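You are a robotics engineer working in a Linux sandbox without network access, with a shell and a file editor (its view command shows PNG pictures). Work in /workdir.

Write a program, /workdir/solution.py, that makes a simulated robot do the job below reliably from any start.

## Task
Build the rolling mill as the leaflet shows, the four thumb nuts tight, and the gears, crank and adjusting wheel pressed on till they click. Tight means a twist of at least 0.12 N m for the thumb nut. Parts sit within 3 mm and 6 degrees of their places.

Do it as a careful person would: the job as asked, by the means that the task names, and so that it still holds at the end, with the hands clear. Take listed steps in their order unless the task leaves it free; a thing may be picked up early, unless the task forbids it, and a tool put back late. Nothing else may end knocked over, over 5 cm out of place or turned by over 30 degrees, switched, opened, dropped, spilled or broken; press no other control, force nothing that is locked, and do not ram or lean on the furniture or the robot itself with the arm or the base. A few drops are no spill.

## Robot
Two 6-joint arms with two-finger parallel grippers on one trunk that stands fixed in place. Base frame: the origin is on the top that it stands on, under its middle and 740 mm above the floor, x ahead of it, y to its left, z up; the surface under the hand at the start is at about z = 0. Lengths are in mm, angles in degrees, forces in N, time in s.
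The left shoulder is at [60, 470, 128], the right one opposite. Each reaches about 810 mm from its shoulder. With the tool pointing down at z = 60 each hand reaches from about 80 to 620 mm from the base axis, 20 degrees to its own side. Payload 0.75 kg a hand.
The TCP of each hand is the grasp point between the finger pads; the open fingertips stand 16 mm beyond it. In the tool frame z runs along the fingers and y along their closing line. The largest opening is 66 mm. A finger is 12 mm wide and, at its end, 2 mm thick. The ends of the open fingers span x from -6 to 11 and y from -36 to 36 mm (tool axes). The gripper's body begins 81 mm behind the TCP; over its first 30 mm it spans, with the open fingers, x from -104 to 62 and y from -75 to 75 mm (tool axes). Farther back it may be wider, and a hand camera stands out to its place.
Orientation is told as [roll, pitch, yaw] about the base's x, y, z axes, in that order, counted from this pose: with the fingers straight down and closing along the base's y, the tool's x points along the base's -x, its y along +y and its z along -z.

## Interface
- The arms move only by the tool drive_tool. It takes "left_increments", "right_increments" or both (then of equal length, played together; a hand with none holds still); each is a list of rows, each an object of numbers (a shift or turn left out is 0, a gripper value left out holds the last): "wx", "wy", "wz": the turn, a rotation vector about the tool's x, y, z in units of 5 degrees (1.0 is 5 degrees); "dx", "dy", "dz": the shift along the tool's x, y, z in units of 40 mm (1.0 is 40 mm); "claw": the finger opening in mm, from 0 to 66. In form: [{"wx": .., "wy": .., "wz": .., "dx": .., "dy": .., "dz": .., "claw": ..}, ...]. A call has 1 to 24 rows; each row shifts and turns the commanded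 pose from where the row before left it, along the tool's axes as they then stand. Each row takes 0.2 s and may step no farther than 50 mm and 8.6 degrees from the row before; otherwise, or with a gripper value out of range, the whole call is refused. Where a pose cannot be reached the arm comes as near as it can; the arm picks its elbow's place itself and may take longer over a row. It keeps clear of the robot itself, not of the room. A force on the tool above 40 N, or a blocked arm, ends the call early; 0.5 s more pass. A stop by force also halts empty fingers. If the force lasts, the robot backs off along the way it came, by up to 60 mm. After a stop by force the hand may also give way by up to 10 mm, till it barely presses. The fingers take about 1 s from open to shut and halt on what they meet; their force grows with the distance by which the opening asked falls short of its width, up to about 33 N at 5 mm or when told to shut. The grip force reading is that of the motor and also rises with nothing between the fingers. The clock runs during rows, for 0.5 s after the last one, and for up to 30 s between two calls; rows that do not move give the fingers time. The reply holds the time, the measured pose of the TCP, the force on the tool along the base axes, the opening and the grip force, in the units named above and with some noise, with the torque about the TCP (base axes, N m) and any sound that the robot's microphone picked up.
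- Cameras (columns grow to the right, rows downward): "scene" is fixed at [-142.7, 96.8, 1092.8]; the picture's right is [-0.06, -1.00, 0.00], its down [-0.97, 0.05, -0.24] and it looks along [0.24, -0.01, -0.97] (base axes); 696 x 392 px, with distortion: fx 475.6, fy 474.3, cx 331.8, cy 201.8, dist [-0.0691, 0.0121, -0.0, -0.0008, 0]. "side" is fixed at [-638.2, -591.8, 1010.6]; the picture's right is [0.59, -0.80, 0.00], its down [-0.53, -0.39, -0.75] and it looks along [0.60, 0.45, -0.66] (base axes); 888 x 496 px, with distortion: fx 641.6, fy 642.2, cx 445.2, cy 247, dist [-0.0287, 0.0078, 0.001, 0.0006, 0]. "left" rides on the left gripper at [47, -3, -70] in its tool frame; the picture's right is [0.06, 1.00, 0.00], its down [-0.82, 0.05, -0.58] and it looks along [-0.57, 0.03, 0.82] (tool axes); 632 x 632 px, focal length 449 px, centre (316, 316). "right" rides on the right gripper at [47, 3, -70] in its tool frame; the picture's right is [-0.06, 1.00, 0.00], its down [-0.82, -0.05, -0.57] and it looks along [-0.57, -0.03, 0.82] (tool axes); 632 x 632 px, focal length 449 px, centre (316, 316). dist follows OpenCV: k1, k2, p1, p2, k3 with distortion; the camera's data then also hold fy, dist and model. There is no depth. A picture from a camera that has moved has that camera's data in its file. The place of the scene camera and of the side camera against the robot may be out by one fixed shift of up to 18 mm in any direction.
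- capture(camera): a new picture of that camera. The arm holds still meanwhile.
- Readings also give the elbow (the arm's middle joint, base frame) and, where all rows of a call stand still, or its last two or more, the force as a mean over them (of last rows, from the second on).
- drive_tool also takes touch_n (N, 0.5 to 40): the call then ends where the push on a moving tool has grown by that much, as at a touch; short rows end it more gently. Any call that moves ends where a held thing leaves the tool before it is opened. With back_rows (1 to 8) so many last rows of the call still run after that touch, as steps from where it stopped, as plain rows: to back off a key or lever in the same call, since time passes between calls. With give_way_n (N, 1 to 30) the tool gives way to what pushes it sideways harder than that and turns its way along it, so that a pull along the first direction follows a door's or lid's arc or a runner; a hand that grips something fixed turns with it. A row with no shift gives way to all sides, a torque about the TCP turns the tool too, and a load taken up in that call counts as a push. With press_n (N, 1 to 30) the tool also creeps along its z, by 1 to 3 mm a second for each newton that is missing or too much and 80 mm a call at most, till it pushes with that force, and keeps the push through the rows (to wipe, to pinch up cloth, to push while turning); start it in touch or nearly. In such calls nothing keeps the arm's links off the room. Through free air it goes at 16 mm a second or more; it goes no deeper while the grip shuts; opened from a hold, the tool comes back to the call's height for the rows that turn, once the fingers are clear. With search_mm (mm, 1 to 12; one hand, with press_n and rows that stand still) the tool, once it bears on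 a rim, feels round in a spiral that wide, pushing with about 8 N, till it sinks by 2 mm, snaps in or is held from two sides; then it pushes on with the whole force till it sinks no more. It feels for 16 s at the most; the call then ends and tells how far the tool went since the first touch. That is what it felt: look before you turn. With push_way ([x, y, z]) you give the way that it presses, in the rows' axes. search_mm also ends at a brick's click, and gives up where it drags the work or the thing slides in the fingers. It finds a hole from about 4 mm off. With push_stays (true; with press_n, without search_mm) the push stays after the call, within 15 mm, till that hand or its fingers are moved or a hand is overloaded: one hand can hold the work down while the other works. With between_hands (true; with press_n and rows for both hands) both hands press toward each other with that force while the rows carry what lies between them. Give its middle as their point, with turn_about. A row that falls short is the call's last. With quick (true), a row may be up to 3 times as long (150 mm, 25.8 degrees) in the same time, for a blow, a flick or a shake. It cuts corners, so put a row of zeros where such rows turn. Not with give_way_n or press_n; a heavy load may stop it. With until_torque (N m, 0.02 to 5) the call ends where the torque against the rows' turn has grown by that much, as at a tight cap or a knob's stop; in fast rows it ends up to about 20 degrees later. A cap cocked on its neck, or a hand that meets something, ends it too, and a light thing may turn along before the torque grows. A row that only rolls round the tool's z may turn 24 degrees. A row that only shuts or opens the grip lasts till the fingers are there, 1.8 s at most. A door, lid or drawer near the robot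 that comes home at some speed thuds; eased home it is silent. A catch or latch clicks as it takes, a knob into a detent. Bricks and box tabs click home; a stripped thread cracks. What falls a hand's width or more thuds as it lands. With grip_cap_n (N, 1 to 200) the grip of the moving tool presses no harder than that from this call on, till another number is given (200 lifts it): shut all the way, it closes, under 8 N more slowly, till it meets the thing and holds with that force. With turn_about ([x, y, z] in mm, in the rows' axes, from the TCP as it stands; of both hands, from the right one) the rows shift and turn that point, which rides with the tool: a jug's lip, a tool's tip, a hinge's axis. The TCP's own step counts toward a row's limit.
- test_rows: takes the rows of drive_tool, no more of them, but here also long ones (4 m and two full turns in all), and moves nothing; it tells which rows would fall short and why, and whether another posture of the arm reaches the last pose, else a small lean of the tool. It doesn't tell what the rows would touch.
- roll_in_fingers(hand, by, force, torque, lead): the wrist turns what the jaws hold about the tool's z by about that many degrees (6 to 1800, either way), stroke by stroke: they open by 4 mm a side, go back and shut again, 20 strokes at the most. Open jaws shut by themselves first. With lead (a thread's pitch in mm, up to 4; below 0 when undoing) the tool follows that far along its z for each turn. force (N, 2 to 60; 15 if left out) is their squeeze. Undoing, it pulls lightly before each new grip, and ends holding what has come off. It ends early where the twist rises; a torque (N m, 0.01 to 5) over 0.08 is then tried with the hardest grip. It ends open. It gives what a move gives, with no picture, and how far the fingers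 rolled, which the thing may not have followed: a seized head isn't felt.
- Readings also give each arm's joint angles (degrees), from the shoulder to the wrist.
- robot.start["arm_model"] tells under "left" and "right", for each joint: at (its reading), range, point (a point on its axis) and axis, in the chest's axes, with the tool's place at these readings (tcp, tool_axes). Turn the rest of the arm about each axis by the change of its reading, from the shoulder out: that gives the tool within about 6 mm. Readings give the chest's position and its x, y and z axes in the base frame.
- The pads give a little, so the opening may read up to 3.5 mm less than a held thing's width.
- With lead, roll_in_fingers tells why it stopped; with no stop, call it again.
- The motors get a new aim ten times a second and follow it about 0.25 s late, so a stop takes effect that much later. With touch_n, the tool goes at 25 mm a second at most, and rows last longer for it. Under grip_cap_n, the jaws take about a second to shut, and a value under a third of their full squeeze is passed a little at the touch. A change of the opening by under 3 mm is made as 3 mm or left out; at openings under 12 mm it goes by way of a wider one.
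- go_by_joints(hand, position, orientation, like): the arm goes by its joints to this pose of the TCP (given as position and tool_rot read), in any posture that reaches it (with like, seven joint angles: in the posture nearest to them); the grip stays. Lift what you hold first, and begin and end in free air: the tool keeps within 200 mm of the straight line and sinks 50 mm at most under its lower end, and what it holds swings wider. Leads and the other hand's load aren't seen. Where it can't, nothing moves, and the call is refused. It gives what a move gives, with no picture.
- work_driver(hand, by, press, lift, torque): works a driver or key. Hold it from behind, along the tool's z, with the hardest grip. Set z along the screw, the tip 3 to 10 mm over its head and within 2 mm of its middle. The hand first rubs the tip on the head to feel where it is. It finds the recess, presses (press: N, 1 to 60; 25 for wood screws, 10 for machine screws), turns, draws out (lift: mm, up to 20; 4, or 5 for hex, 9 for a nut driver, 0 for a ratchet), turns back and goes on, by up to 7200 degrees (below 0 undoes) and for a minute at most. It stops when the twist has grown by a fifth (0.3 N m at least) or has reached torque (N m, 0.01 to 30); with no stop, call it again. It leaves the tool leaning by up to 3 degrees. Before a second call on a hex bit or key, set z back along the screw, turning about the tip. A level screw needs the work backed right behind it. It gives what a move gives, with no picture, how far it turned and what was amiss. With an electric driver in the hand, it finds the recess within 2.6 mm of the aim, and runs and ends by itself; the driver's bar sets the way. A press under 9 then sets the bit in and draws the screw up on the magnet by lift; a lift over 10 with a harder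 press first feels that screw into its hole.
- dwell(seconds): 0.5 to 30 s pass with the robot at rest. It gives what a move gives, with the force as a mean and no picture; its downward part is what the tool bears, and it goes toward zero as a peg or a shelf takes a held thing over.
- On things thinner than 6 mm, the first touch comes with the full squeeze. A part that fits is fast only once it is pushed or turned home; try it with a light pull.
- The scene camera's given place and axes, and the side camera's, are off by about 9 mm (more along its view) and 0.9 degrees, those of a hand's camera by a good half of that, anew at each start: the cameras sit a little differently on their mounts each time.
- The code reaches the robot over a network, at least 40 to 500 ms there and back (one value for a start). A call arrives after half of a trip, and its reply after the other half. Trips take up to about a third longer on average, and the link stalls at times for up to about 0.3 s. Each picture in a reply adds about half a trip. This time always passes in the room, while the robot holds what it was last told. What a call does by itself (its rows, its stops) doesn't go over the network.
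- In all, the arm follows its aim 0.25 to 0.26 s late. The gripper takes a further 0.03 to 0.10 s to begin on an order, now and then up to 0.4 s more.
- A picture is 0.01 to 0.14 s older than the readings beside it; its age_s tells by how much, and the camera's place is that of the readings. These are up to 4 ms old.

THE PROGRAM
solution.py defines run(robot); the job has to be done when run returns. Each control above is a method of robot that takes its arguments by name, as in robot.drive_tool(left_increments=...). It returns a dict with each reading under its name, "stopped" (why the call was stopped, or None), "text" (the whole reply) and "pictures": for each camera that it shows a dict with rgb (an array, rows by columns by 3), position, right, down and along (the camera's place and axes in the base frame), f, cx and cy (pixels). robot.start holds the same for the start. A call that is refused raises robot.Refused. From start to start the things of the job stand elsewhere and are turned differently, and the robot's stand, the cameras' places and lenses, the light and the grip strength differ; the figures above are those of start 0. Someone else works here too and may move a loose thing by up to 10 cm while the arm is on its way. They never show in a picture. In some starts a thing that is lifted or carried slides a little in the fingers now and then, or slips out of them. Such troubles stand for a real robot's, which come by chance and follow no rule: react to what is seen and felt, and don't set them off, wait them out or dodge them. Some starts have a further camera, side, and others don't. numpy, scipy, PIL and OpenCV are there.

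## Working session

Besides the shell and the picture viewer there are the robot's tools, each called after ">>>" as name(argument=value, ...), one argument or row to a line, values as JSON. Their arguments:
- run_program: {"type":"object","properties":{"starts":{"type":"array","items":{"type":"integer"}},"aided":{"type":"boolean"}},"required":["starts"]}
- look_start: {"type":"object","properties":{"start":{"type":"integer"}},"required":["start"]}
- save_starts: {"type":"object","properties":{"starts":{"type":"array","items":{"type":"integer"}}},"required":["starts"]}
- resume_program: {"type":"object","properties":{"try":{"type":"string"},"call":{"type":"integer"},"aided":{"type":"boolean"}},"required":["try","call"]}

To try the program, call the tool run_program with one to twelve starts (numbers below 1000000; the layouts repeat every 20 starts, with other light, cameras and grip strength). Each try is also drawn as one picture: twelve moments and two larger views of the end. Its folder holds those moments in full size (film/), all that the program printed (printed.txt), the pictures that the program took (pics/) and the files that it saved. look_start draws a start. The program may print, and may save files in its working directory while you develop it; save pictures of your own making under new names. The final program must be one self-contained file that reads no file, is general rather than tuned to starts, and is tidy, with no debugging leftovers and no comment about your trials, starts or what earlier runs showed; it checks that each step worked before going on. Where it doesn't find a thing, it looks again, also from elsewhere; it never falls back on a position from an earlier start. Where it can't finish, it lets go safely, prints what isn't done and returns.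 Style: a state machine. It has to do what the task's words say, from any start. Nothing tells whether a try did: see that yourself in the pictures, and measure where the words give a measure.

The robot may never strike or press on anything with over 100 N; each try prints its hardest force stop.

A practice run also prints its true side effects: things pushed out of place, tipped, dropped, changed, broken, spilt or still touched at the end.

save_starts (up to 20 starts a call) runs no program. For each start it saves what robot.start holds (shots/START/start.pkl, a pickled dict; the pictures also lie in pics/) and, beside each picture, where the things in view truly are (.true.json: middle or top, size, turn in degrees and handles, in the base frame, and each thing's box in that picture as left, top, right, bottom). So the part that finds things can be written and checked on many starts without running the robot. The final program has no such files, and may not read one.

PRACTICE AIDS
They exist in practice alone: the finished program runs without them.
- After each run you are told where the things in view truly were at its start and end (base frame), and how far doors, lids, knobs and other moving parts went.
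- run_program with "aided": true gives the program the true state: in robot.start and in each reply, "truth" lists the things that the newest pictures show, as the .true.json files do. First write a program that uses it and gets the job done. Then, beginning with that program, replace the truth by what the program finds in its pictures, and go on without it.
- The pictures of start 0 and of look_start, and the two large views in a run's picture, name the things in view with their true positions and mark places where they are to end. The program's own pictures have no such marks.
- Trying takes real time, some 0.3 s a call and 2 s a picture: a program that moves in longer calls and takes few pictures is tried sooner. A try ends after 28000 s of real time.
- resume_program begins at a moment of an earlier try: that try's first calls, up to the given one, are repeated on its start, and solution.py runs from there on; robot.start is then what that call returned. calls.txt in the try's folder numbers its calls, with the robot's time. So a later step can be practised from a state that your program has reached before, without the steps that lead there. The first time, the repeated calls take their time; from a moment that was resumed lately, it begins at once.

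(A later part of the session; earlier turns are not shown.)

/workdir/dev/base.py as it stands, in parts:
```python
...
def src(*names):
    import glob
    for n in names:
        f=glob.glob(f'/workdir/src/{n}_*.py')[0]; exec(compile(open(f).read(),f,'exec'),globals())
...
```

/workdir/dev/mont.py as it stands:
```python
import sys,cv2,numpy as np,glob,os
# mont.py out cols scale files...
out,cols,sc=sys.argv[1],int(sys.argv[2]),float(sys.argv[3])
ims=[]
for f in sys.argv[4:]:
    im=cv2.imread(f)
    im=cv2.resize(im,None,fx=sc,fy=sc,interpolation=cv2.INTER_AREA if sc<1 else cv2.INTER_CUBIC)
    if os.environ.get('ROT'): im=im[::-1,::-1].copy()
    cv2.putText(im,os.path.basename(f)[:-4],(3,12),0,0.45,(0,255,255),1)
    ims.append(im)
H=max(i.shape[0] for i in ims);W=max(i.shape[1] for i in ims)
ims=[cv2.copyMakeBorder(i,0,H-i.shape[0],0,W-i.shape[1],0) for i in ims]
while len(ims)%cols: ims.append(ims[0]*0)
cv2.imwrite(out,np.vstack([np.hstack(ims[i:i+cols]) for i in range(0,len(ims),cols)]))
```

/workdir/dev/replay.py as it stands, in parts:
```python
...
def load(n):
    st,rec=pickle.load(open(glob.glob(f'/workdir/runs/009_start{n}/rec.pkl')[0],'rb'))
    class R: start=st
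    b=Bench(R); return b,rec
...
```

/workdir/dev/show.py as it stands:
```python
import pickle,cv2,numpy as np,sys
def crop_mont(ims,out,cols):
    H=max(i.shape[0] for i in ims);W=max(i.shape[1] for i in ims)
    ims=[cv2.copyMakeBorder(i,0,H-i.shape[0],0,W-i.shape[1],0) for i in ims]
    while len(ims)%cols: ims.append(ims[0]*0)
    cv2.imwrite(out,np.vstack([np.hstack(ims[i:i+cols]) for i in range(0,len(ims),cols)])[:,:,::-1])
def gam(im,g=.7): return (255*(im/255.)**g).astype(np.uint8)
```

```bash
cd /workdir; echo --- 26; tail -62 runs/018_start26/log.txt | grep -v "sight . \(bottom\|plain\)" | cut -c1-170;  echo --- 20; tail -24 runs/018_start20/log.txt | cut -c1-170; grep -c creep runs/018*/log.txt
```

```text
--- 26
[ 237  674]    sight l frame True 0.56 1084 [ 0.33  0.05 -0.29  0.02 -0.04  0.01]
[ 237  674] == release spacer bearing inhand [-2.51 -0.04 -1.03  0.13 -0.77  0.03] off seat [0.08 0.21 0.93 0.81 0.72 0.07]
[ 239  683]    grip 28 -> 27.6 0.0
[ 240  686] == check spacer bearing 
[ 241  687]    grip 66 -> 65.8 0.1
[ 242  689]    sight l frame True 0.66 1628 [-0.28  0.36  0.35  0.04  0.01 -0.02]
[ 242  689]    sight l spacer bearing True 0.60  818 [ 0.02 -0.38  0.48 -0.4   0.2   0.  ]
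[ 242  689] == choose spacer bearing  off seat [ 0.02 -0.25  0.43 -0.38  0.19 -0.  ]
[ 242  689] == reach spacer bearing 
[ 243  694]    travel l [ 57.71 239.46 109.36] off [-0.5  -3.19 -2.71  0.18  0.16 -0.14] q [ 91. -19. 132.  -2.  66.  78.]
[ 244  696]    sight l spacer bearing True 0.81  975 [-0.21 -0.16 -0.71 -0.08  0.    0.05]
[ 246  698]    creep l 1 off [ 0.6  0.1 -0.4  0.1  0.   0.1]
[ 247  699]    sight l spacer bearing True 0.79 1109 [ 0.04  0.05 -0.13 -0.01 -0.07 -0.05]
[ 251  703]    creep l 4 off [ 0.1  0.4  0.3 -0.1 -0.1 -0. ]
[ 251  703] == grasp spacer bearing 
[ 252  705]    grip 0 -> 17.8 32.4
[ 254  709]    sight l spacer bearing True 0.78  939 [ 0.13  1.29  0.76 -0.16 -0.1   0.  ]
[ 254  709] == carry spacer bearing inhand [-1.36 -0.06 -0.73  0.1   0.16 -0.  ]
[ 255  714]    travel l [149.97  33.16 205.52] off [-0.19  1.15 -3.13  0.24 -0.26  0.54] q [ 80.  17.  71.  -2.  91. 108.]
[ 255  714] == align spacer bearing inhand [-1.36 -0.06 -0.73  0.1   0.16 -0.  ]
[ 256  716]    sight l spacer bearing True 0.69  939 [-0.09  0.15 -0.23  0.04  0.11  0.  ]
[ 256  716]    sight l frame True 0.69 1547 [ 0.17 -0.58  0.27  0.01 -0.07  0.08]
[ 256  716]    sight l spacer bearing True 0.72  843 [-0.48  0.76 -0.51  0.04 -0.22 -0.1 ]
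[ 259  722]    creep l 3 off [ 0.6  1.4 -1.1  0.1 -0.   0.3]
[ 260  724]    sight l spacer bearing True 0.69  944 [-0.07  0.02 -0.04 -0.03  0.12  0.03]
[ 260  724]    sight l frame True 0.70 1374 [ 0.47 -0.2  -0.2  -0.02 -0.05  0.06]
[ 260  724]    sight l spacer bearing True 0.73  933 [-0.41  0.35 -0.19  0.09 -0.02 -0.04]
[ 264  733]    creep l 4 off [-1.1 -2.1 -0.7 -0.1  0.2 -0.1]
[ 266  737]    sight l spacer bearing True 0.70  944 [ 0.    0.03 -0.03  0.04 -0.01 -0.02]
[ 266  737]    sight l frame True 0.72 1394 [ 0.45  0.09 -0.18  0.07 -0.1   0.04]
[ 266  737]    sight l spacer bearing True 0.71  923 [-0.2   0.11  0.08  0.05 -0.01 -0.02]
[ 268  741]    creep l 2 off [ 0.3  0.9  1.2 -0.1 -0.1  0. ]
[ 269  743]    sight l spacer bearing True 0.71  939 [-0.02 -0.06  0.07 -0.07  0.04  0.04]
[ 269  743]    sight l frame True 0.71 1395 [ 0.18 -0.06  0.14 -0.01  0.    0.06]
[ 269  743]    sight l spacer bearing True 0.71  944 [-0.09  0.11  0.02  0.   -0.05 -0.01]
[ 273  749]    creep l 4 off [-0.1 -0.2  1.2  0.1 -0.2  0.1]
[ 273  750] == insert spacer bearing inhand [-1.5  -0.08 -0.57 -0.15  0.2  -0.06] off seat [-0.08 -0.21 77.61  0.08 -0.21  0.11]
[ 274  751]      feed lag [-1.  -1.3  1.7 -0.2 -0.  -0.2] dq [-0.1  0.2  0.  -0.2 -0.1  0.1] F [-0.5, -1.1, -0.3]
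[ 275  753]      feed lag [-0.5 -1.5  2.9 -0.3 -0.1 -0.2] dq [-0.1  0.2  0.2 -0.3 -0.2  0.1] F [-1.6, -0.8, 5.0]
[ 276  756]      feed lag [-0.3 -1.5  7.9 -0.4 -0.5 -0.2] dq [-0.1  0.6  0.6 -0.2 -0.6  0.1] F [-0.8, -0.5, 11.6]
[ 277  760]      feed lag [ 0.  -1.8 19.9 -0.8 -1.8 -0.2] dq [-0.1  1.9  0.9 -0.2 -0.9  0.2] F [-1.3, 4.4, 19.5]
[ 278  762]    sight l spacer bearing True 0.71  931 [ 0.05  0.2   0.1   0.59 -0.08  0.07]
[ 278  762]    sight l frame True 0.72 1456 [ 0.38 -0.32  0.13 -0.01 -0.05  0.04]
[ 278  762]    sight l spacer bearing True 0.71  971 [-0.28  0.2  -0.01  0.1   0.   -0.01]
[ 278  762] SETBACK the spacer bearing does not go down
--- 20
[ 462 1404]    sight l thumb nut True 0.71  536 [ 0.28 -0.59  0.47 -0.11  0.01 -0.  ]
[ 464 1407]    creep l 1 off [-0.3  0.9 -2.  -0.2 -0.1 -0.1]
[ 465 1409]    sight l thumb nut True 0.63  700 [-0.3   0.2   0.69  0.19 -0.26  0.  ]
[ 469 1414]    creep l 4 off [0.2 0.  1.4 0.2 0.  0.4]
[ 469 1414] == grasp thumb nut 
[ 470 1423]    grip 0 -> 19.7 31.2
[ 472 1434]    sight l thumb nut True 0.54  656 [ 1.11  0.04  1.83  0.57 -2.31 -0.  ]
[ 472 1434] == carry thumb nut inhand [-0.4  -0.13 -1.7  -0.56 -2.31 -0.  ]
[ 473 1440]    travel l [102.45  92.71 197.13] off [ 0.65 -0.17 -1.14  0.43  0.19 -0.18] q [83.  4. 92.  0. 86. 80.]
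[ 473 1440] == align thumb nut inhand [-0.4  -0.13 -1.7  -0.56 -2.31 -0.  ]
[ 474 1442]    sight l thumb nut True 0.43  657 [-0.16 -0.03 -0.2  -0.23  0.85  0.  ]
[ 474 1442]    sight l frame True 0.60 1612 [-0.02 -0.01  0.05  0.04  0.03  0.02]
[ 474 1442]    sight l plain roller True 0.73  229 [-0.85 -0.04 -0.15 -0.01  0.07  0.04]
[ 474 1442]    sight l grooved roller True 0.59  271 [ 0.53 -0.1   0.05 -0.01 -0.05  0.04]
[ 474 1442]    sight l spacer bearing True 0.65  239 [ 0.19  0.02  0.07  0.02 -0.09 -0.04]
[ 474 1442]    sight l yoke True 0.49  911 [-0.43  0.02 -0.13  0.19  0.02  0.05]
[ 474 1442]    sight l spacer bearing True 0.68  161 [ 0.29  0.49  0.29  0.03 -0.01  0.  ]
[ 474 1442]    sight l bottom bearing True 0.71  118 [-0.03 -0.2  -0.02 -0.04 -0.02 -0.01]
[ 474 1442]    sight l bottom bearing True 0.54  147 [ 0.43 -0.13  0.19  0.01 -0.03 -0.03]
[ 474 1442]    sight l pressure block True 0.65  200 [ 0.04  0.48  0.18 -0.07 -0.03  0.  ]
[ 474 1442]    sight l pressure block True 0.54  285 [-0.1   0.13  0.12 -0.07  0.05 -0.05]
[ 477 1449]    creep l 3 off [-0.3  0.3 -0.6  0.2 -0.  -0. ]
[ 478 1451]    sight l thumb nut False 0.43  656 [ 0.2   0.05 -0.39  0.15  0.14  0.  ]
[ 478 1451] SETBACK the thumb nut is not seen in the fingers
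runs/018_start20/log.txt:57
runs/018_start21/log.txt:46
runs/018_start26/log.txt:34
runs/018_start28/log.txt:58
```

```bash
cd /workdir; tail -9 runs/018_start28/calls.txt; tail -8 runs/018_start21/calls.txt; grep -A22 "<roll_in" runs/018_start28/log.txt | cut -c1-300 | head -30; ls runs/018_start28/film; python3 dev/mont.py pics/a.png 2 0.9 runs/018_start28/v0494.jpg runs/018_start28/v0500.jpg runs/018_start20/v0478.jpg runs/018_start21/v0447.jpg
```

```text
492 713.9 s drive_tool
493 714.9 s drive_tool
494 714.9 s capture
495 717.3 s drive_tool
496 799.3 s roll_in_fingers
497 800.5 s drive_tool
498 801.4 s go_by_joints
499 802.3 s drive_tool
500 802.4 s capture
440 733.1 s drive_tool
441 733.3 s capture
442 736.2 s drive_tool
443 825.9 s roll_in_fingers
444 827.3 s drive_tool
445 828.2 s go_by_joints
446 829.4 s drive_tool
447 829.6 s capture
[ 496 1723]   <roll_in_fingers> fingers rolled: 630.0 | strokes: 9
[ 496 1723] ip_width: 65.5
left_gripper_force: 0.0
left_joint angles: [76.2, 15.7, 0.0, 82.0, 2.1, 85.1, -60.5]
left_elbow: [93.2, 335.0, 401.0]
right_position: [319.6, -400.8, 229.1]
right_tool_rot: [-3.0, -3.8, 1.8]
right_wrist_force: [-0.6, -1.0, 0.0]
right_mean force: [-0.04, -0.25, 0.03]
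right_wrist_torque: [-0.01, 0.01, 0.01]
right_grip_width: 66.1
right_gripper_force: 0.1
right_joint angles: [17.9, -19.0, 0.0, 109.6, -3.9, 86.7, 16.3]
right_elbow: [20.2, -483.2, 430.9]
chest position: [0.0, -0.2, 128.0]
chest axes: [[1.0, 0.0, 0.0], [0.0, 1.0, 0.0], [0.0, 0.0, 1.0]]
fingers rolled: 630.0
strokes: 9 [  0.04  -1.25   6.56  -2.15  -0.89 -87.64]
[ 498 1726] == check thumb nut 
[ 499 1727]    grip 66 -> 65.5 0.2
[ 500 1728]    sight l frame True 0.75 1487 [-0.1   0.34  0.16  0.01  0.03  0.06]
[ 500 1728]    sight l thumb nut True 0.77  687 [ 0.04 -0.11  5.94 -0.39  0.17  0.  ]
[ 500 1728] SETBACK the thumb nut is not on its seat
00_0s.png
01_33s.png
02_97s.png
03_152s.png
04_189s.png
05_235s.png
06_276s.png
07_342s.png
08_423s.png
09_521s.png
10_642s.png
11_802s.png
```

View /workdir/pics/a.png

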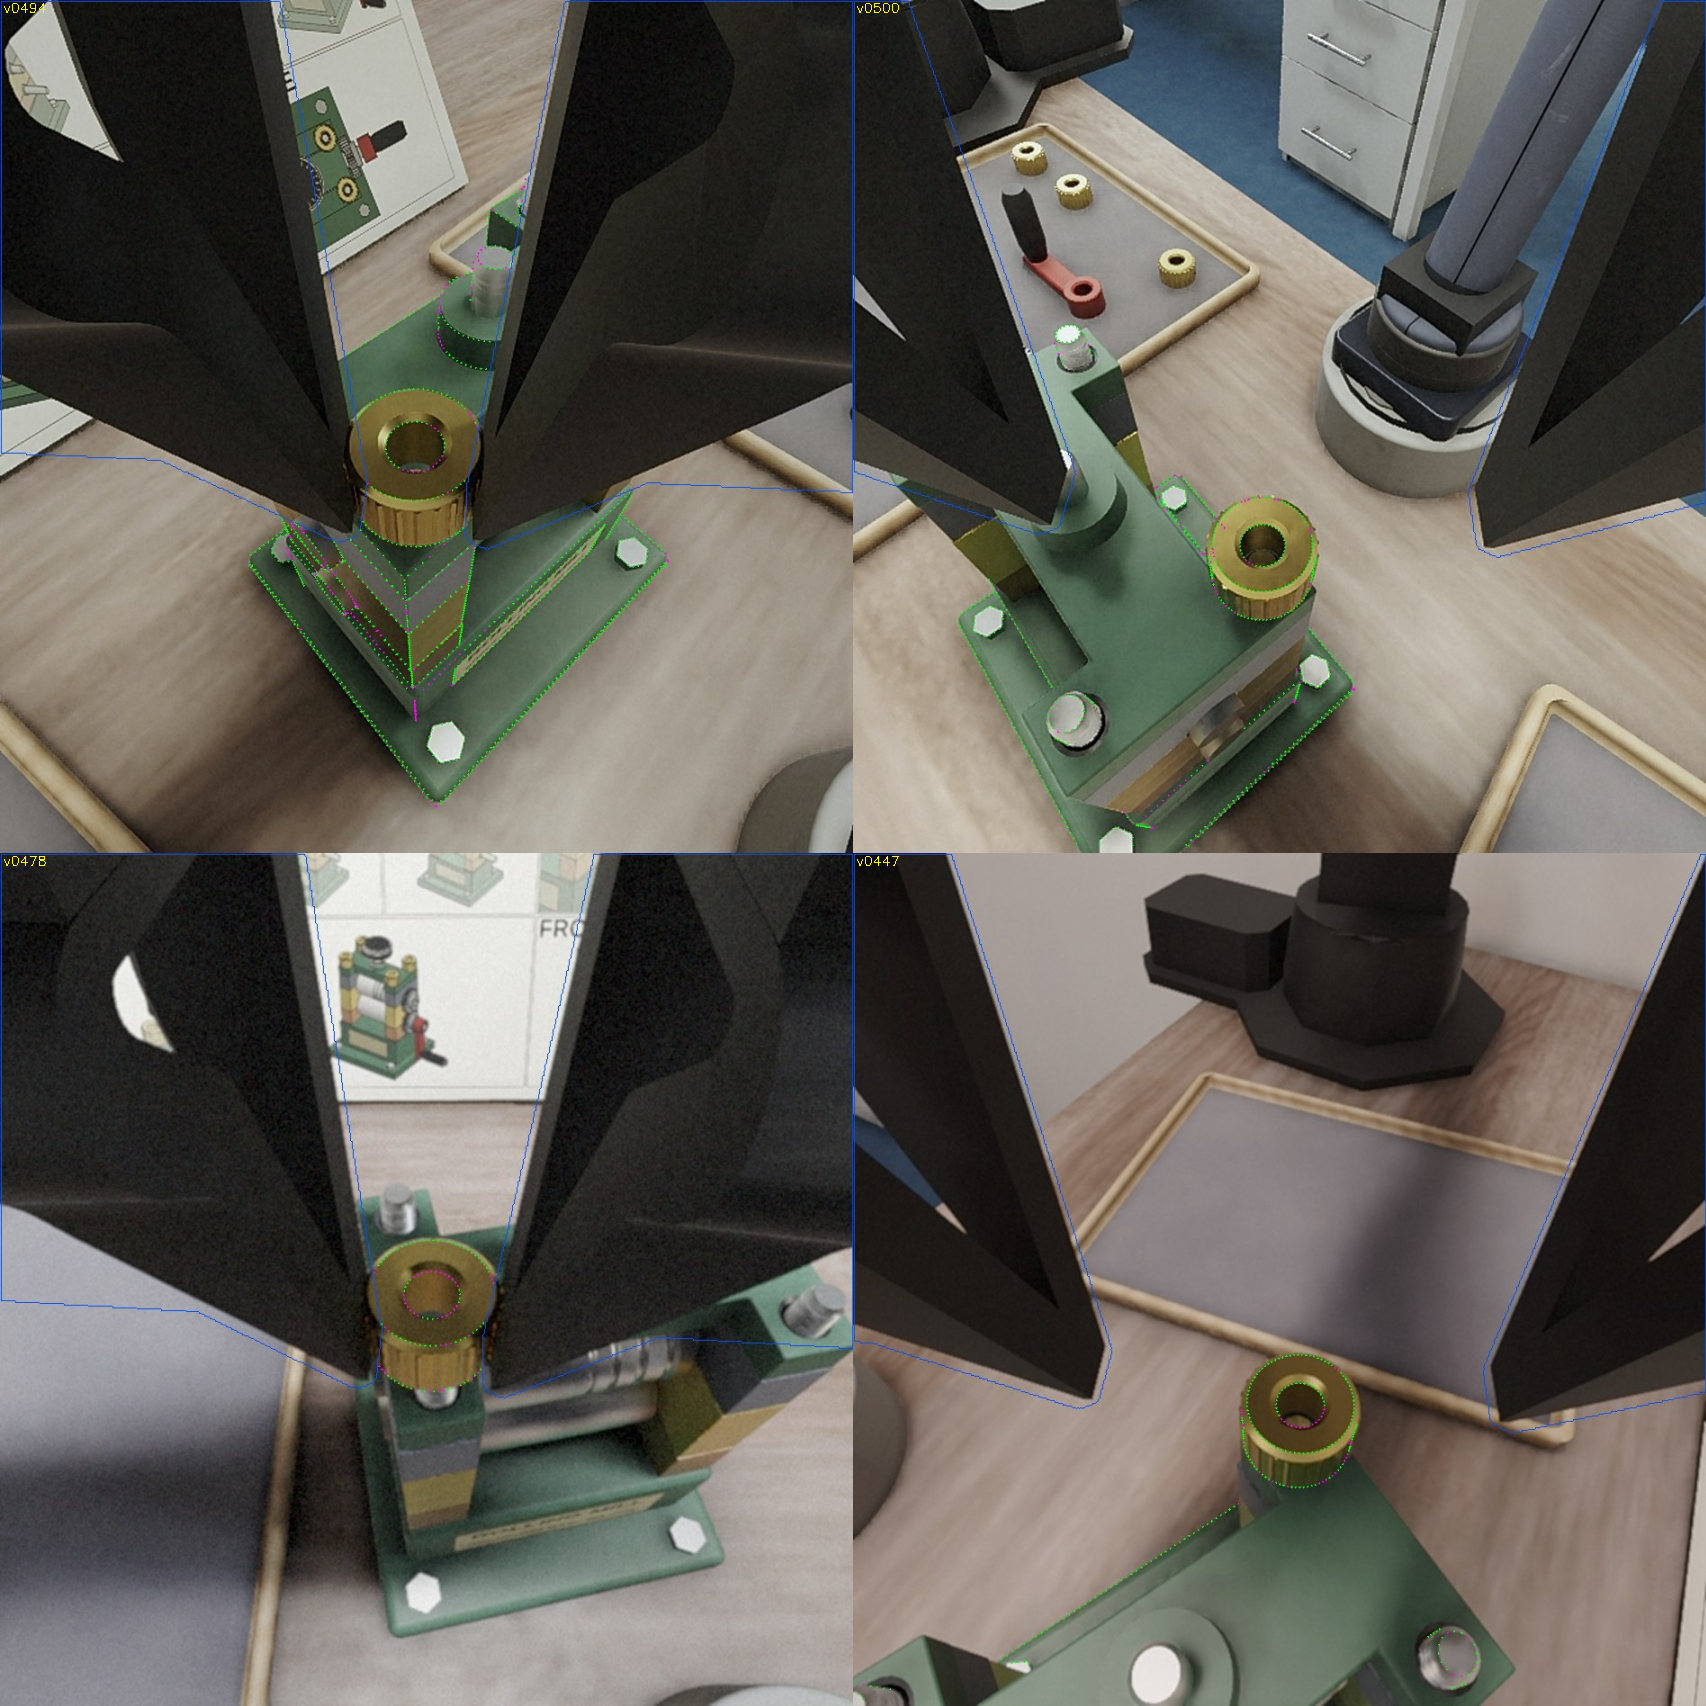

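```bash
cd /workdir; cat > /tmp/mast.py <<'EOF'
exec(open('/workdir/dev/base.py').read()); src('10')
ims=[]
for n,cam in ((1,'side'),(4,'side'),(3,'side'),(13,'scene'),(14,'scene'),(5,'scene')):
    s=pickle.load(open(f'shots/{n}/start.pkl','rb')); p=s['pictures'][cam]; im=gam(p['rgb']).copy()
    R=np.column_stack([p[k] for k in('right','down','along')]); 
    def pr(P): 
        return cv2.projectPoints((np.array(P,float)-p['position'])@R,np.zeros(3),np.zeros(3),np.array([[p['f'],0,p['cx']],[0,p.get('fy',p['f']),p['cy']],[0,0,1]]),np.array(p.get('dist',[0]*5),float))[0][:,0]
    im=cv2.resize(im,None,fx=2.5,fy=2.5,interpolation=cv2.INTER_CUBIC); a=np.linspace(0,6.3,30)
    for z,r,x in((0,45,0),(45,45,0),(100,40,3),(200,40,3),(300,40,3)):
        cv2.polylines(im,[(2.5*pr(np.c_[x+r*np.cos(a),r*np.sin(a),0*a+z])).astype(np.int32)],True,(255,255,0),1)
    c=(2.5*pr([(0,0,150)])[0]).astype(int); im=np.pad(im,((300,300),(300,300),(0,0)))
    ims.append(im[c[1]+30:c[1]+570,c[0]+50:c[0]+550]); print(n,np.round(p['position']))
cv2.imwrite('pics/a.png',np.vstack([np.hstack(ims[:3]),np.hstack(ims[3:])])[...,::-1])
EOF
python3 /tmp/mast.py; grep -h "meet the robot" runs/*/printed.txt | cut -c1-50 | wc -l
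```

```text
1 [-232. -646.  696.]
4 [559. 514. 865.]
3 [-661. -790.  824.]
13 [ -55. -513.  830.]
14 [-273. -594.  782.]
5 [-141. -298. 1038.]
2
```

View /workdir/pics/a.png

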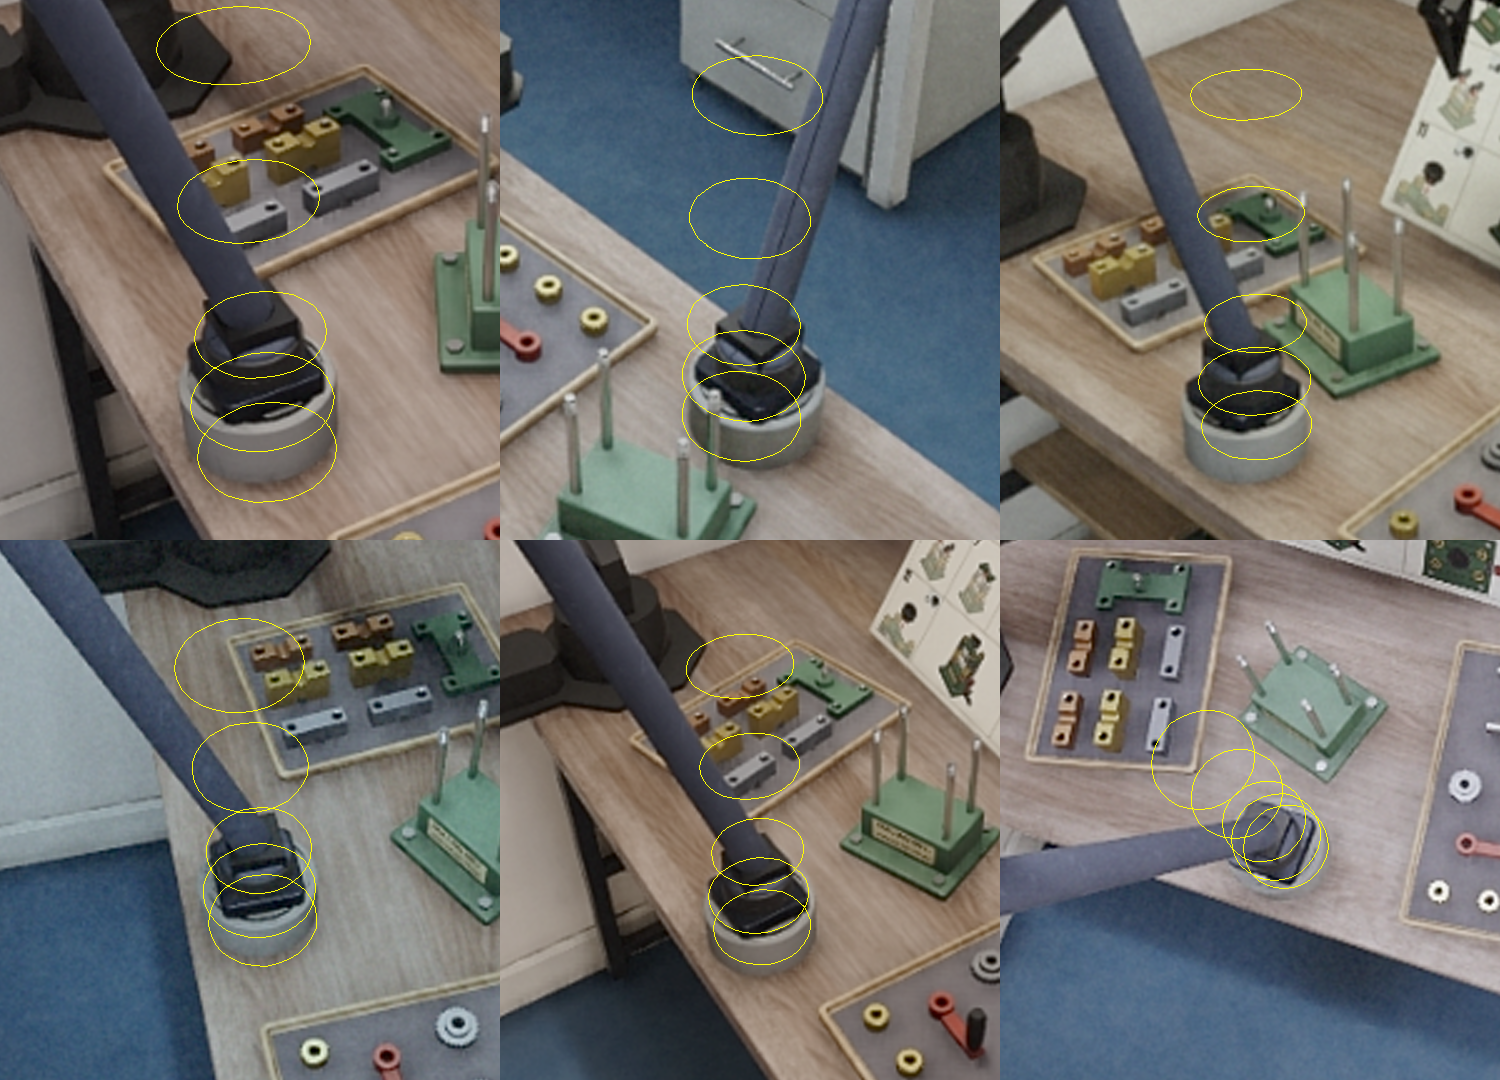

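```bash
cd /workdir; ls; ls src dev runs | head -120; wc -l src/*
```

```text
dev
pics
runs
shots
solution.py
src
start0
dev:
armplot.py
base.py
build.py
dplot.py
geo0.py
geo1.py
hooks.py
kin.py
lib0.py
lib1.py
mock.py
mont.py
replay.py
sagfit.py
sfm.py
show.py
x_collect.py
x_fric.py
x_run.py
x_survey.py

runs:
002_start3
003_start0
004_start8
005_start8
006_start8
007_start8
008_start0
008_start1
009_start20
009_start23
009_start24
009_start26
009_start29
009_start33
009_start35
009_start38
010_start20
010_start23
010_start26
010_start38
011_start20
011_start26
012_start20
013_start20
014_start20
014_start26
015_start20
016_start20
016_start23
016_start26
017_start20
017_start21
017_start26
017_start28
018_start20
018_start21
018_start26
018_start28

src:
00_head.py
10_geometry.py
20_shape.py
30_parts.py
40_view.py
50_belief.py
55_joints.py
60_hand.py
70_bench.py
80_steps.py
90_machine.py
   17 src/00_head.py
   74 src/10_geometry.py
  125 src/20_shape.py
  155 src/30_parts.py
  209 src/40_view.py
   81 src/50_belief.py
   74 src/55_joints.py
  222 src/60_hand.py
  206 src/70_bench.py
   72 src/80_steps.py
  205 src/90_machine.py
 1440 total
```

```bash
cd /workdir; cat src/00_head* src/10_geometry* src/55_joints* src/60_hand*
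```

```text
"""Builds the rolling mill of the leaflet with two soft-jointed arms.

Every thing is found by fitting its edges in the hand cameras' pictures.  One Kalman filter holds
the things' poses together with the errors of the arms and cameras, so each part is aimed at its
place as the hand that holds it sees both.  A state machine takes the leaflet's steps in order and
checks each before the next.  Lengths are in mm, angles in degrees, forces in N.
"""

import dataclasses
import functools
import itertools

import cv2
import numpy as np
from scipy.spatial.transform import Rotation


# ---------------------------------------------------------------- geometry

X, Y, Z = np.eye(3)


def unit(v):
    return v / np.maximum(np.linalg.norm(v, axis=-1, keepdims=True), 1e-9)


def turn(axis, degrees):
    """A 4 x 4 turn about an axis through the origin."""
    pose = np.eye(4)
    pose[:3, :3] = cv2.Rodrigues(np.asarray(axis, float) * np.radians(degrees))[0]
    return pose


def shift(x=0.0, y=0.0, z=0.0):
    pose = np.eye(4)
    pose[:3, 3] = x, y, z
    return pose


def inverse(pose):
    back = np.eye(4)
    back[:3, :3] = pose[:3, :3].T
    back[:3, 3] = -pose[:3, :3].T @ pose[:3, 3]
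    return back


def apply(pose, points):
    return points @ pose[:3, :3].T + pose[:3, 3]


def from_twist(twist):
    """The pose for six numbers: a shift in mm and a rotation vector in degrees."""
    return shift(*twist[:3]) @ turn(twist[3:], 1.0)


def to_twist(pose):
    return np.r_[pose[:3, 3], Rotation.from_matrix(pose[:3, :3]).as_rotvec(degrees=True)]


def apart(a, b):
    """Distance and angle between two poses."""
    twist = to_twist(inverse(a) @ b)
    return np.linalg.norm(twist[:3]), np.linalg.norm(twist[3:])


def between(a, b, share):
    return a @ from_twist(share * to_twist(inverse(a) @ b))


def heading(pose):
    return np.degrees(np.arctan2(pose[1, 0], pose[0, 0]))


def wrapped(degrees, period=360.0):
    return (degrees + period / 2) % period - period / 2


def spread(*sigmas):
    return np.diag(np.square(np.array(sigmas, float)))


def carried(pose):
    """Takes a small twist in the axes of `pose` to the same motion in its parent's axes."""
    rot = pose[:3, :3]
    return np.block([[rot, np.radians(np.cross(pose[:3, 3], rot.T).T)], [np.zeros((3, 3)), rot]])


def raised(pose, height):
    return shift(z=height) @ pose


# ---------------------------------------------------------------- the arms' kinematics
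# A posture is the six angles waist, shoulder, elbow, forearm roll, wrist pitch and wrist roll.

UPPER_ARM = np.array([59.55, 0, 300.0])
FOREARM, HAND_LENGTH = 300.0, 199.7
JOINT_RANGE = np.array([[-175, -104, 2, -175, -105, -175], [175, 70, 178, 175, 126, 175]])
STIFFNESS = np.array([0.75, 2.4, 2.4, 0.2, 0.65, 0.2])  # N m a degree
DOWNWARD = turn(Y, 180)


class Joints(Node):
    """An arm's joints: their readings, and the offsets by which the true angles differ from them."""

    def __init__(self, belief, sign):
        super().__init__(belief, None, np.zeros(6), spread(*[2.5] * 6))
        self.sign = sign
        self.shoulder = np.array([60, -470 * sign, 128.0])
        self.axes = [sign * Z, Y, Y, sign * X, Y, sign * X]
        self.read = np.zeros(6)

    def chain(self, angles):
        """The pose of each joint's link, and last the tool's."""
        links = [shift(*self.shoulder), np.eye(4), shift(*UPPER_ARM) @ turn(Y, -90), shift(FOREARM), np.eye(4), np.eye(4)]
        poses = [np.eye(4)]
        for link, axis, angle in zip(links, self.axes, angles):
            poses.append(poses[-1] @ link @ turn(axis, angle))
        return poses[1:] + [poses[-1] @ shift(HAND_LENGTH) @ turn(Y, 90)]

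    def place(self, angles):
        return self.chain(angles)[-1]

    def solve(self, pose, wrist_up):
        """The angles that put the tool at a pose, with the wrist bent down or up; None beyond reach."""
        wrist = apply(pose, -HAND_LENGTH * Z) - self.shoulder
        out, span, upper = np.hypot(*wrist[:2]), np.linalg.norm(wrist), np.linalg.norm(UPPER_ARM)
        cosine = (upper ** 2 + span ** 2 - FOREARM ** 2) / (2 * upper * span)
        if abs(cosine) > 1:
            return None
        lean = np.arctan2(out, wrist[2]) - np.arccos(cosine)
        waist, shoulder, slope = np.degrees([
            np.arctan2(wrist[1], wrist[0]), lean - np.arctan2(UPPER_ARM[0], UPPER_ARM[2]),
            np.arctan2(upper * np.cos(lean) - wrist[2], out - upper * np.sin(lean))])
        rest = turn(Y, -slope) @ turn(Z, -waist) @ pose @ turn(Y, -90)
        bend = -1 if wrist_up else 1
        roll, pitch, spin = np.degrees([
            np.arctan2(bend * rest[1, 0], -bend * rest[2, 0]), bend * np.arccos(np.clip(rest[0, 0], -1, 1)),
            np.arctan2(bend * rest[0, 1], bend * rest[0, 2])])
        return np.array([self.sign * waist, shoulder, slope - shoulder + 90, self.sign * roll, pitch, self.sign * spin])

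    def nearest(self, pose, like):
        """Of the angles that put the tool at a pose, those nearest to `like`; None beyond reach."""
        both = [self.solve(pose, wrist_up) for wrist_up in (False, True)]
        return None if both[0] is None else min(both, key=lambda angles: np.abs(angles - like).sum())

    def screws(self, angles):
        """The twist in the base frame that one degree of each joint gives the tool."""
        return np.column_stack([carried(link) @ np.r_[0, 0, 0, axis] for link, axis in zip(self.chain(angles), self.axes)])

    def yielding(self, angles, force, behind=0.0):
        """By how much the joints give way to a force that acts so far behind the TCP."""
        point = apply(self.place(angles), -behind * Z)
        return np.r_[np.degrees(force), np.cross(point, force)] @ self.screws(angles) / 1000 / STIFFNESS

    @property
    def pose(self):
        return self.place(self.read + self.local)

    def own_rates(self):
        return self.screws(self.read + self.local)

    def nudge(self, twist):
        self.local = self.local + twist


# ---------------------------------------------------------------- one arm with its gripper and camera

LENS = shift(47, 0, -70) @ turn(Y, -35.1) @ turn(Z, 90)
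LENS_SKEW = 3.43
MOUNT_DOUBT = spread(4, 4, 7, 0.5, 0.5, 0.5)
SLACK_DOUBT = spread(0.5, 0.5, 0.5, 0.12, 0.12, 0.12)
FINGERTIP = 17.0
# A finger's corners: far side at the root, both ends of the tip, and the outer edge that faces the camera.
FINGER = np.array([(-23.6, 6.2, -44), (-1.1, -0.1, 17.6), (7.6, -0.1, 17.6), (8.7, 1.9, 17.6), (15, 15.8, -14)])
BODY = np.array([(x, y, -98, 20) for x in (-18, 8) for y in range(-58, 59, 29)]
                + [(0, 0, -135, 40), (0, 0, -170, 38), (0, 0, -205, 45), (-55, 0, -118, 26), (-88, 0, -118, 30),
                   (49, 0, -72, 14)])
HAND_WEIGHT = 4.6
HELD_UP = 12.0
LEAST_PLAY = np.array([0.23, 0.12, 0.1, 0.08, 0.1, 0.25])


class Setback(Exception):
    """A step did not go as planned."""


def finger_corners(width):
    return [(FINGER + [0, width / 2, 0]) * [1, side, 1] for side in (-1, 1)]


class Hand:
    """Moves an arm so that its true pose, not just its command, gets where it is wanted."""

    def __init__(self, robot, side, belief):
        self.robot, self.side = robot, side
        sign = 1 if side == "right" else -1
        self.joints = Joints(belief, sign)
        self.tool = Node(belief, self.joints, np.eye(4), SLACK_DOUBT)
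        self.camera = Node(belief, self.tool, turn(Z, sign * LENS_SKEW) @ LENS, MOUNT_DOUBT)
        self.held = None
        self.heard = ""
        self.note(robot.start)
        self.last_look = self.joints.read
        # A joint is commanded beyond where it is wanted: by its sag, by the `slack` of its friction, by a learned `lead`.
        self.wanted, self.slack, self.lead = self.joints.read, np.zeros(6), np.zeros(6)
        self.force = np.zeros(3)
        self.aim = self.joints.place(self.joints.read)

    def note(self, reply):
        """Takes in the readings of a reply."""
        angles = np.delete(reply[self.side + "_joint angles"], 2)
        pose = shift(*reply[self.side + "_position"])
        pose[:3, :3] = Rotation.from_euler("xyz", reply[self.side + "_tool_rot"], degrees=True).as_matrix()
        self.joints.read = self.refined(angles, pose @ DOWNWARD)
        self.width = reply[self.side + "_grip_width"]
        self.felt = np.array(reply[self.side + "_wrist_force"])
        self.heard += reply["text"]
        return reply

    def refined(self, angles, pose):
        """Joint readings, made as fine as the reading of the tool's pose."""
        now = self.joints.place(angles)
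        scale = np.array([1, 1, 1, 2, 2, 2])
        rates = scale[:, None] * (carried(inverse(now)) @ self.joints.screws(angles))
        return angles + np.linalg.solve(rates.T @ rates + 0.02 * np.eye(6), rates.T @ (scale * to_twist(inverse(now) @ pose)))

    def posture(self, pose, like=None):
        """The readings at which the tool truly has a pose; None where it can't get there."""
        target = pose @ inverse(self.tool.local)
        angles = self.joints.solve(target, False)
        if angles is None:
            return None
        if like is not None:
            angles = self.joints.nearest(target, like)
        elif abs(angles[3]) > 90:
            angles = self.joints.solve(target, True)
        angles = angles - self.joints.local
        free = np.all((angles > JOINT_RANGE[0] + 3) & (angles < JOINT_RANGE[1] - 3)) and angles[2] > 22
        return angles if free else None

    def pose_at(self, posture):
        return self.joints.place(posture + self.joints.local) @ self.tool.local

    def hull(self, width=None):
        """Balls (middle and radius, in the tool's axes) that cover the hand and what it holds."""
        points = []
        for corners in finger_corners(self.width if width is None else width):
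            points += [np.linspace(corners[a], corners[b], 6) for a, b in ((1, 0), (3, 4))]
        if self.held is not None:
            edges = self.held.kind.shape.table[:, :3]
            points.append(apply(self.held.local, edges[::len(edges) // 40]))
        points = np.vstack(points)
        return np.vstack([BODY, np.column_stack([points, np.ones(len(points))])])

    def sag(self, posture):
        weight = 0 if self.held is None else self.held.kind.weight
        return self.joints.yielding(posture, -HAND_WEIGHT * Z, 100) + self.joints.yielding(posture, -weight * Z - self.force)

    def play(self, posture):
        """How far each joint's command may stray before the joint follows it."""
        return LEAST_PLAY + 0.6 * np.abs(self.joints.yielding(posture, -HAND_WEIGHT * Z, 100))

    def resume(self, pose):
        """Sends the arm to a pose by an order that is not relative, so that its command is known again."""
        angles = self.posture(pose, self.joints.read)
        if angles is None:
            angles = self.joints.read
        self.force = np.zeros(3)
        self.wanted, self.lead = angles, np.zeros(6)
        self.slack = np.clip(angles - self.joints.read, -self.play(angles), self.play(angles))
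        command = angles - self.sag(angles) + self.slack
        self.aim = self.joints.place(command)
        orientation = Rotation.from_matrix((self.aim @ DOWNWARD)[:3, :3]).as_euler("xyz", degrees=True)
        self.note(self.robot.go_by_joints(hand=self.side, position=self.aim[:3, 3].tolist(),
                                          orientation=orientation.tolist(), like=np.insert(command, 2, 0).tolist()))
        self.catch_up()

    def drive(self, rows, **options):
        for first in range(0, len(rows), 24):
            reply = self.note(self.robot.drive_tool(**{self.side + "_increments": rows[first:first + 24]}, **options))
            if reply["stopped"] or "out of reach" in reply["text"]:
                self.aim, self.wanted = self.joints.place(self.joints.read), self.joints.read
                raise Setback(f"the {self.side} arm was stopped: {reply['stopped'] or 'out of reach'}")

    def rows_to(self, posture):
        """The rows that command the arm on to a posture."""
        self.wanted = posture
        aim = self.joints.place(posture - self.sag(posture) + self.slack + self.lead)
        gap, angle = apart(self.aim, aim)
        count = int(max(gap / 49, angle / 8.4)) + 1
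        rows = []
        for pose in [between(self.aim, aim, (k + 1) / count) for k in range(count)]:
            twist = to_twist(inverse(self.aim) @ pose) / [40, 40, 40, 5, 5, 5]
            rows.append(dict(zip(("dx", "dy", "dz", "wx", "wy", "wz"), twist.tolist())))
            self.aim = pose
        return rows

    def steer(self, postures, claw=None, learn=1.0):
        """Plays a path, and learns a share of how far the joints trail at its end."""
        rows = []
        for posture in postures:
            play = self.play(posture)
            self.slack = np.clip(self.slack + 2 * (posture - self.wanted), -play, play)
            rows += self.rows_to(posture)
        if claw is not None:
            rows[0]["claw"] = float(claw)
        self.drive(rows + [{}])
        self.catch_up(learn)

    def catch_up(self, share=1.0):
        trail = share * (self.wanted - self.joints.read)
        self.lead, self.wanted = np.clip(self.lead + trail, -4, 4), self.wanted - trail

    def glide(self, goal, step=15, claw=None, learn=1.0):
        """Goes straight to a pose."""
        start = self.pose_at(self.wanted)
        gap, angle = apart(start, goal)
        count = int(max(gap / step, angle / 6)) + 1
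        postures = [self.wanted]
        for k in range(count):
            postures.append(self.posture(between(start, goal, (k + 1) / count), postures[-1]))
            if postures[-1] is None:
                raise Setback(f"a pose is out of the {self.side} arm's reach")
        self.steer(postures[1:], claw, learn)

    def creep(self, goals):
        """Steps through poses in free air.  The joints stick at rest, so only a steady advance homes in on a line."""
        for goal in goals:
            self.glide(goal, learn=0.6)

    def feed(self, goal, way):
        """Goes to a pose along a direction, in touch with a guide, till it is there or held up."""
        left = (goal - self.pose_at(self.wanted))[:3, 3] @ way
        for step in itertools.chain((2.5, 2.5, 5), itertools.repeat(12)):
            left -= np.clip(left - 1, 2.5, step)
            self.glide(shift(*-left * way) @ goal, step=4, learn=0)
            if -self.felt @ way > HELD_UP or (goal - self.tool.pose)[:3, 3] @ way < 1 or left < -9:
                return

    def bear(self, force):
        """Stays where it has got to, and presses there with a force."""
        self.wanted, before = self.joints.read, self.force
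        rows = []
        for self.force in np.linspace(before, force, 4)[1:]:
            rows += self.rows_to(self.wanted)
        self.drive(rows + [{}, {}])

    def grip(self, width):
        self.drive([{"claw": float(width)}, {}])

    def snap(self):
        """A picture of this hand's camera, and the joint readings that go with it."""
        picture = self.robot.capture(camera=self.side)["pictures"][self.side]
        pose = shift(*picture["position"])
        pose[:3, :3] = Rotation.from_matrix(np.column_stack([picture[way] for way in ("right", "down", "along")])).as_matrix()
        self.joints.read = self.refined(self.joints.read, pose @ inverse(turn(Z, self.joints.sign * LENS_SKEW) @ LENS))
        return picture, self.joints.read

    def view(self, picture, read):
        """A picture as a view from where the camera is believed to have been, with the fingers masked."""
        kept = np.exp(-np.abs(read - self.last_look).sum() / 80)
        self.joints.read = self.last_look = read
        self.tool.local = from_twist(kept * to_twist(self.tool.local))
        self.tool.fade(kept, (1 - kept ** 2) * SLACK_DOUBT)
        view = View(picture, self.camera.pose)
        for corners, side in zip(finger_corners(self.width), (-1, 1)):
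            outline = view.project(apply(self.tool.pose, np.vstack([corners, corners[-1] + [0, side * 80, 0]])))
            below = [[outline[-1, 0], 1500], outline[0] + 3 * (outline[0] - outline[1])]
            polygon = np.vstack([outline, below]).astype(np.int32)
            cv2.fillPoly(view.blind, [polygon], 1)
            cv2.polylines(view.blind, [polygon], True, 1, 9)
        return view

    def find_mount(self, picture):
        """Learns from the outline of the open fingers how the camera sits on the gripper."""
        fingers = Shape(2.0)
        for corners in finger_corners(self.width):
            for a, b in ((0, 1), (1, 2), (3, 4)):
                fingers.line(corners[a], corners[b])
        view = View(picture, self.camera.pose)
        _, known, noise = self.tool.belief.relation(self.camera, self.tool)
        fit = view.locate(fingers, self.tool.pose, known + noise)
        if fit.score > 0.6:
            self.tool.belief.learn(self.camera, self.tool, fit)
        return fit.score > 0.6
```

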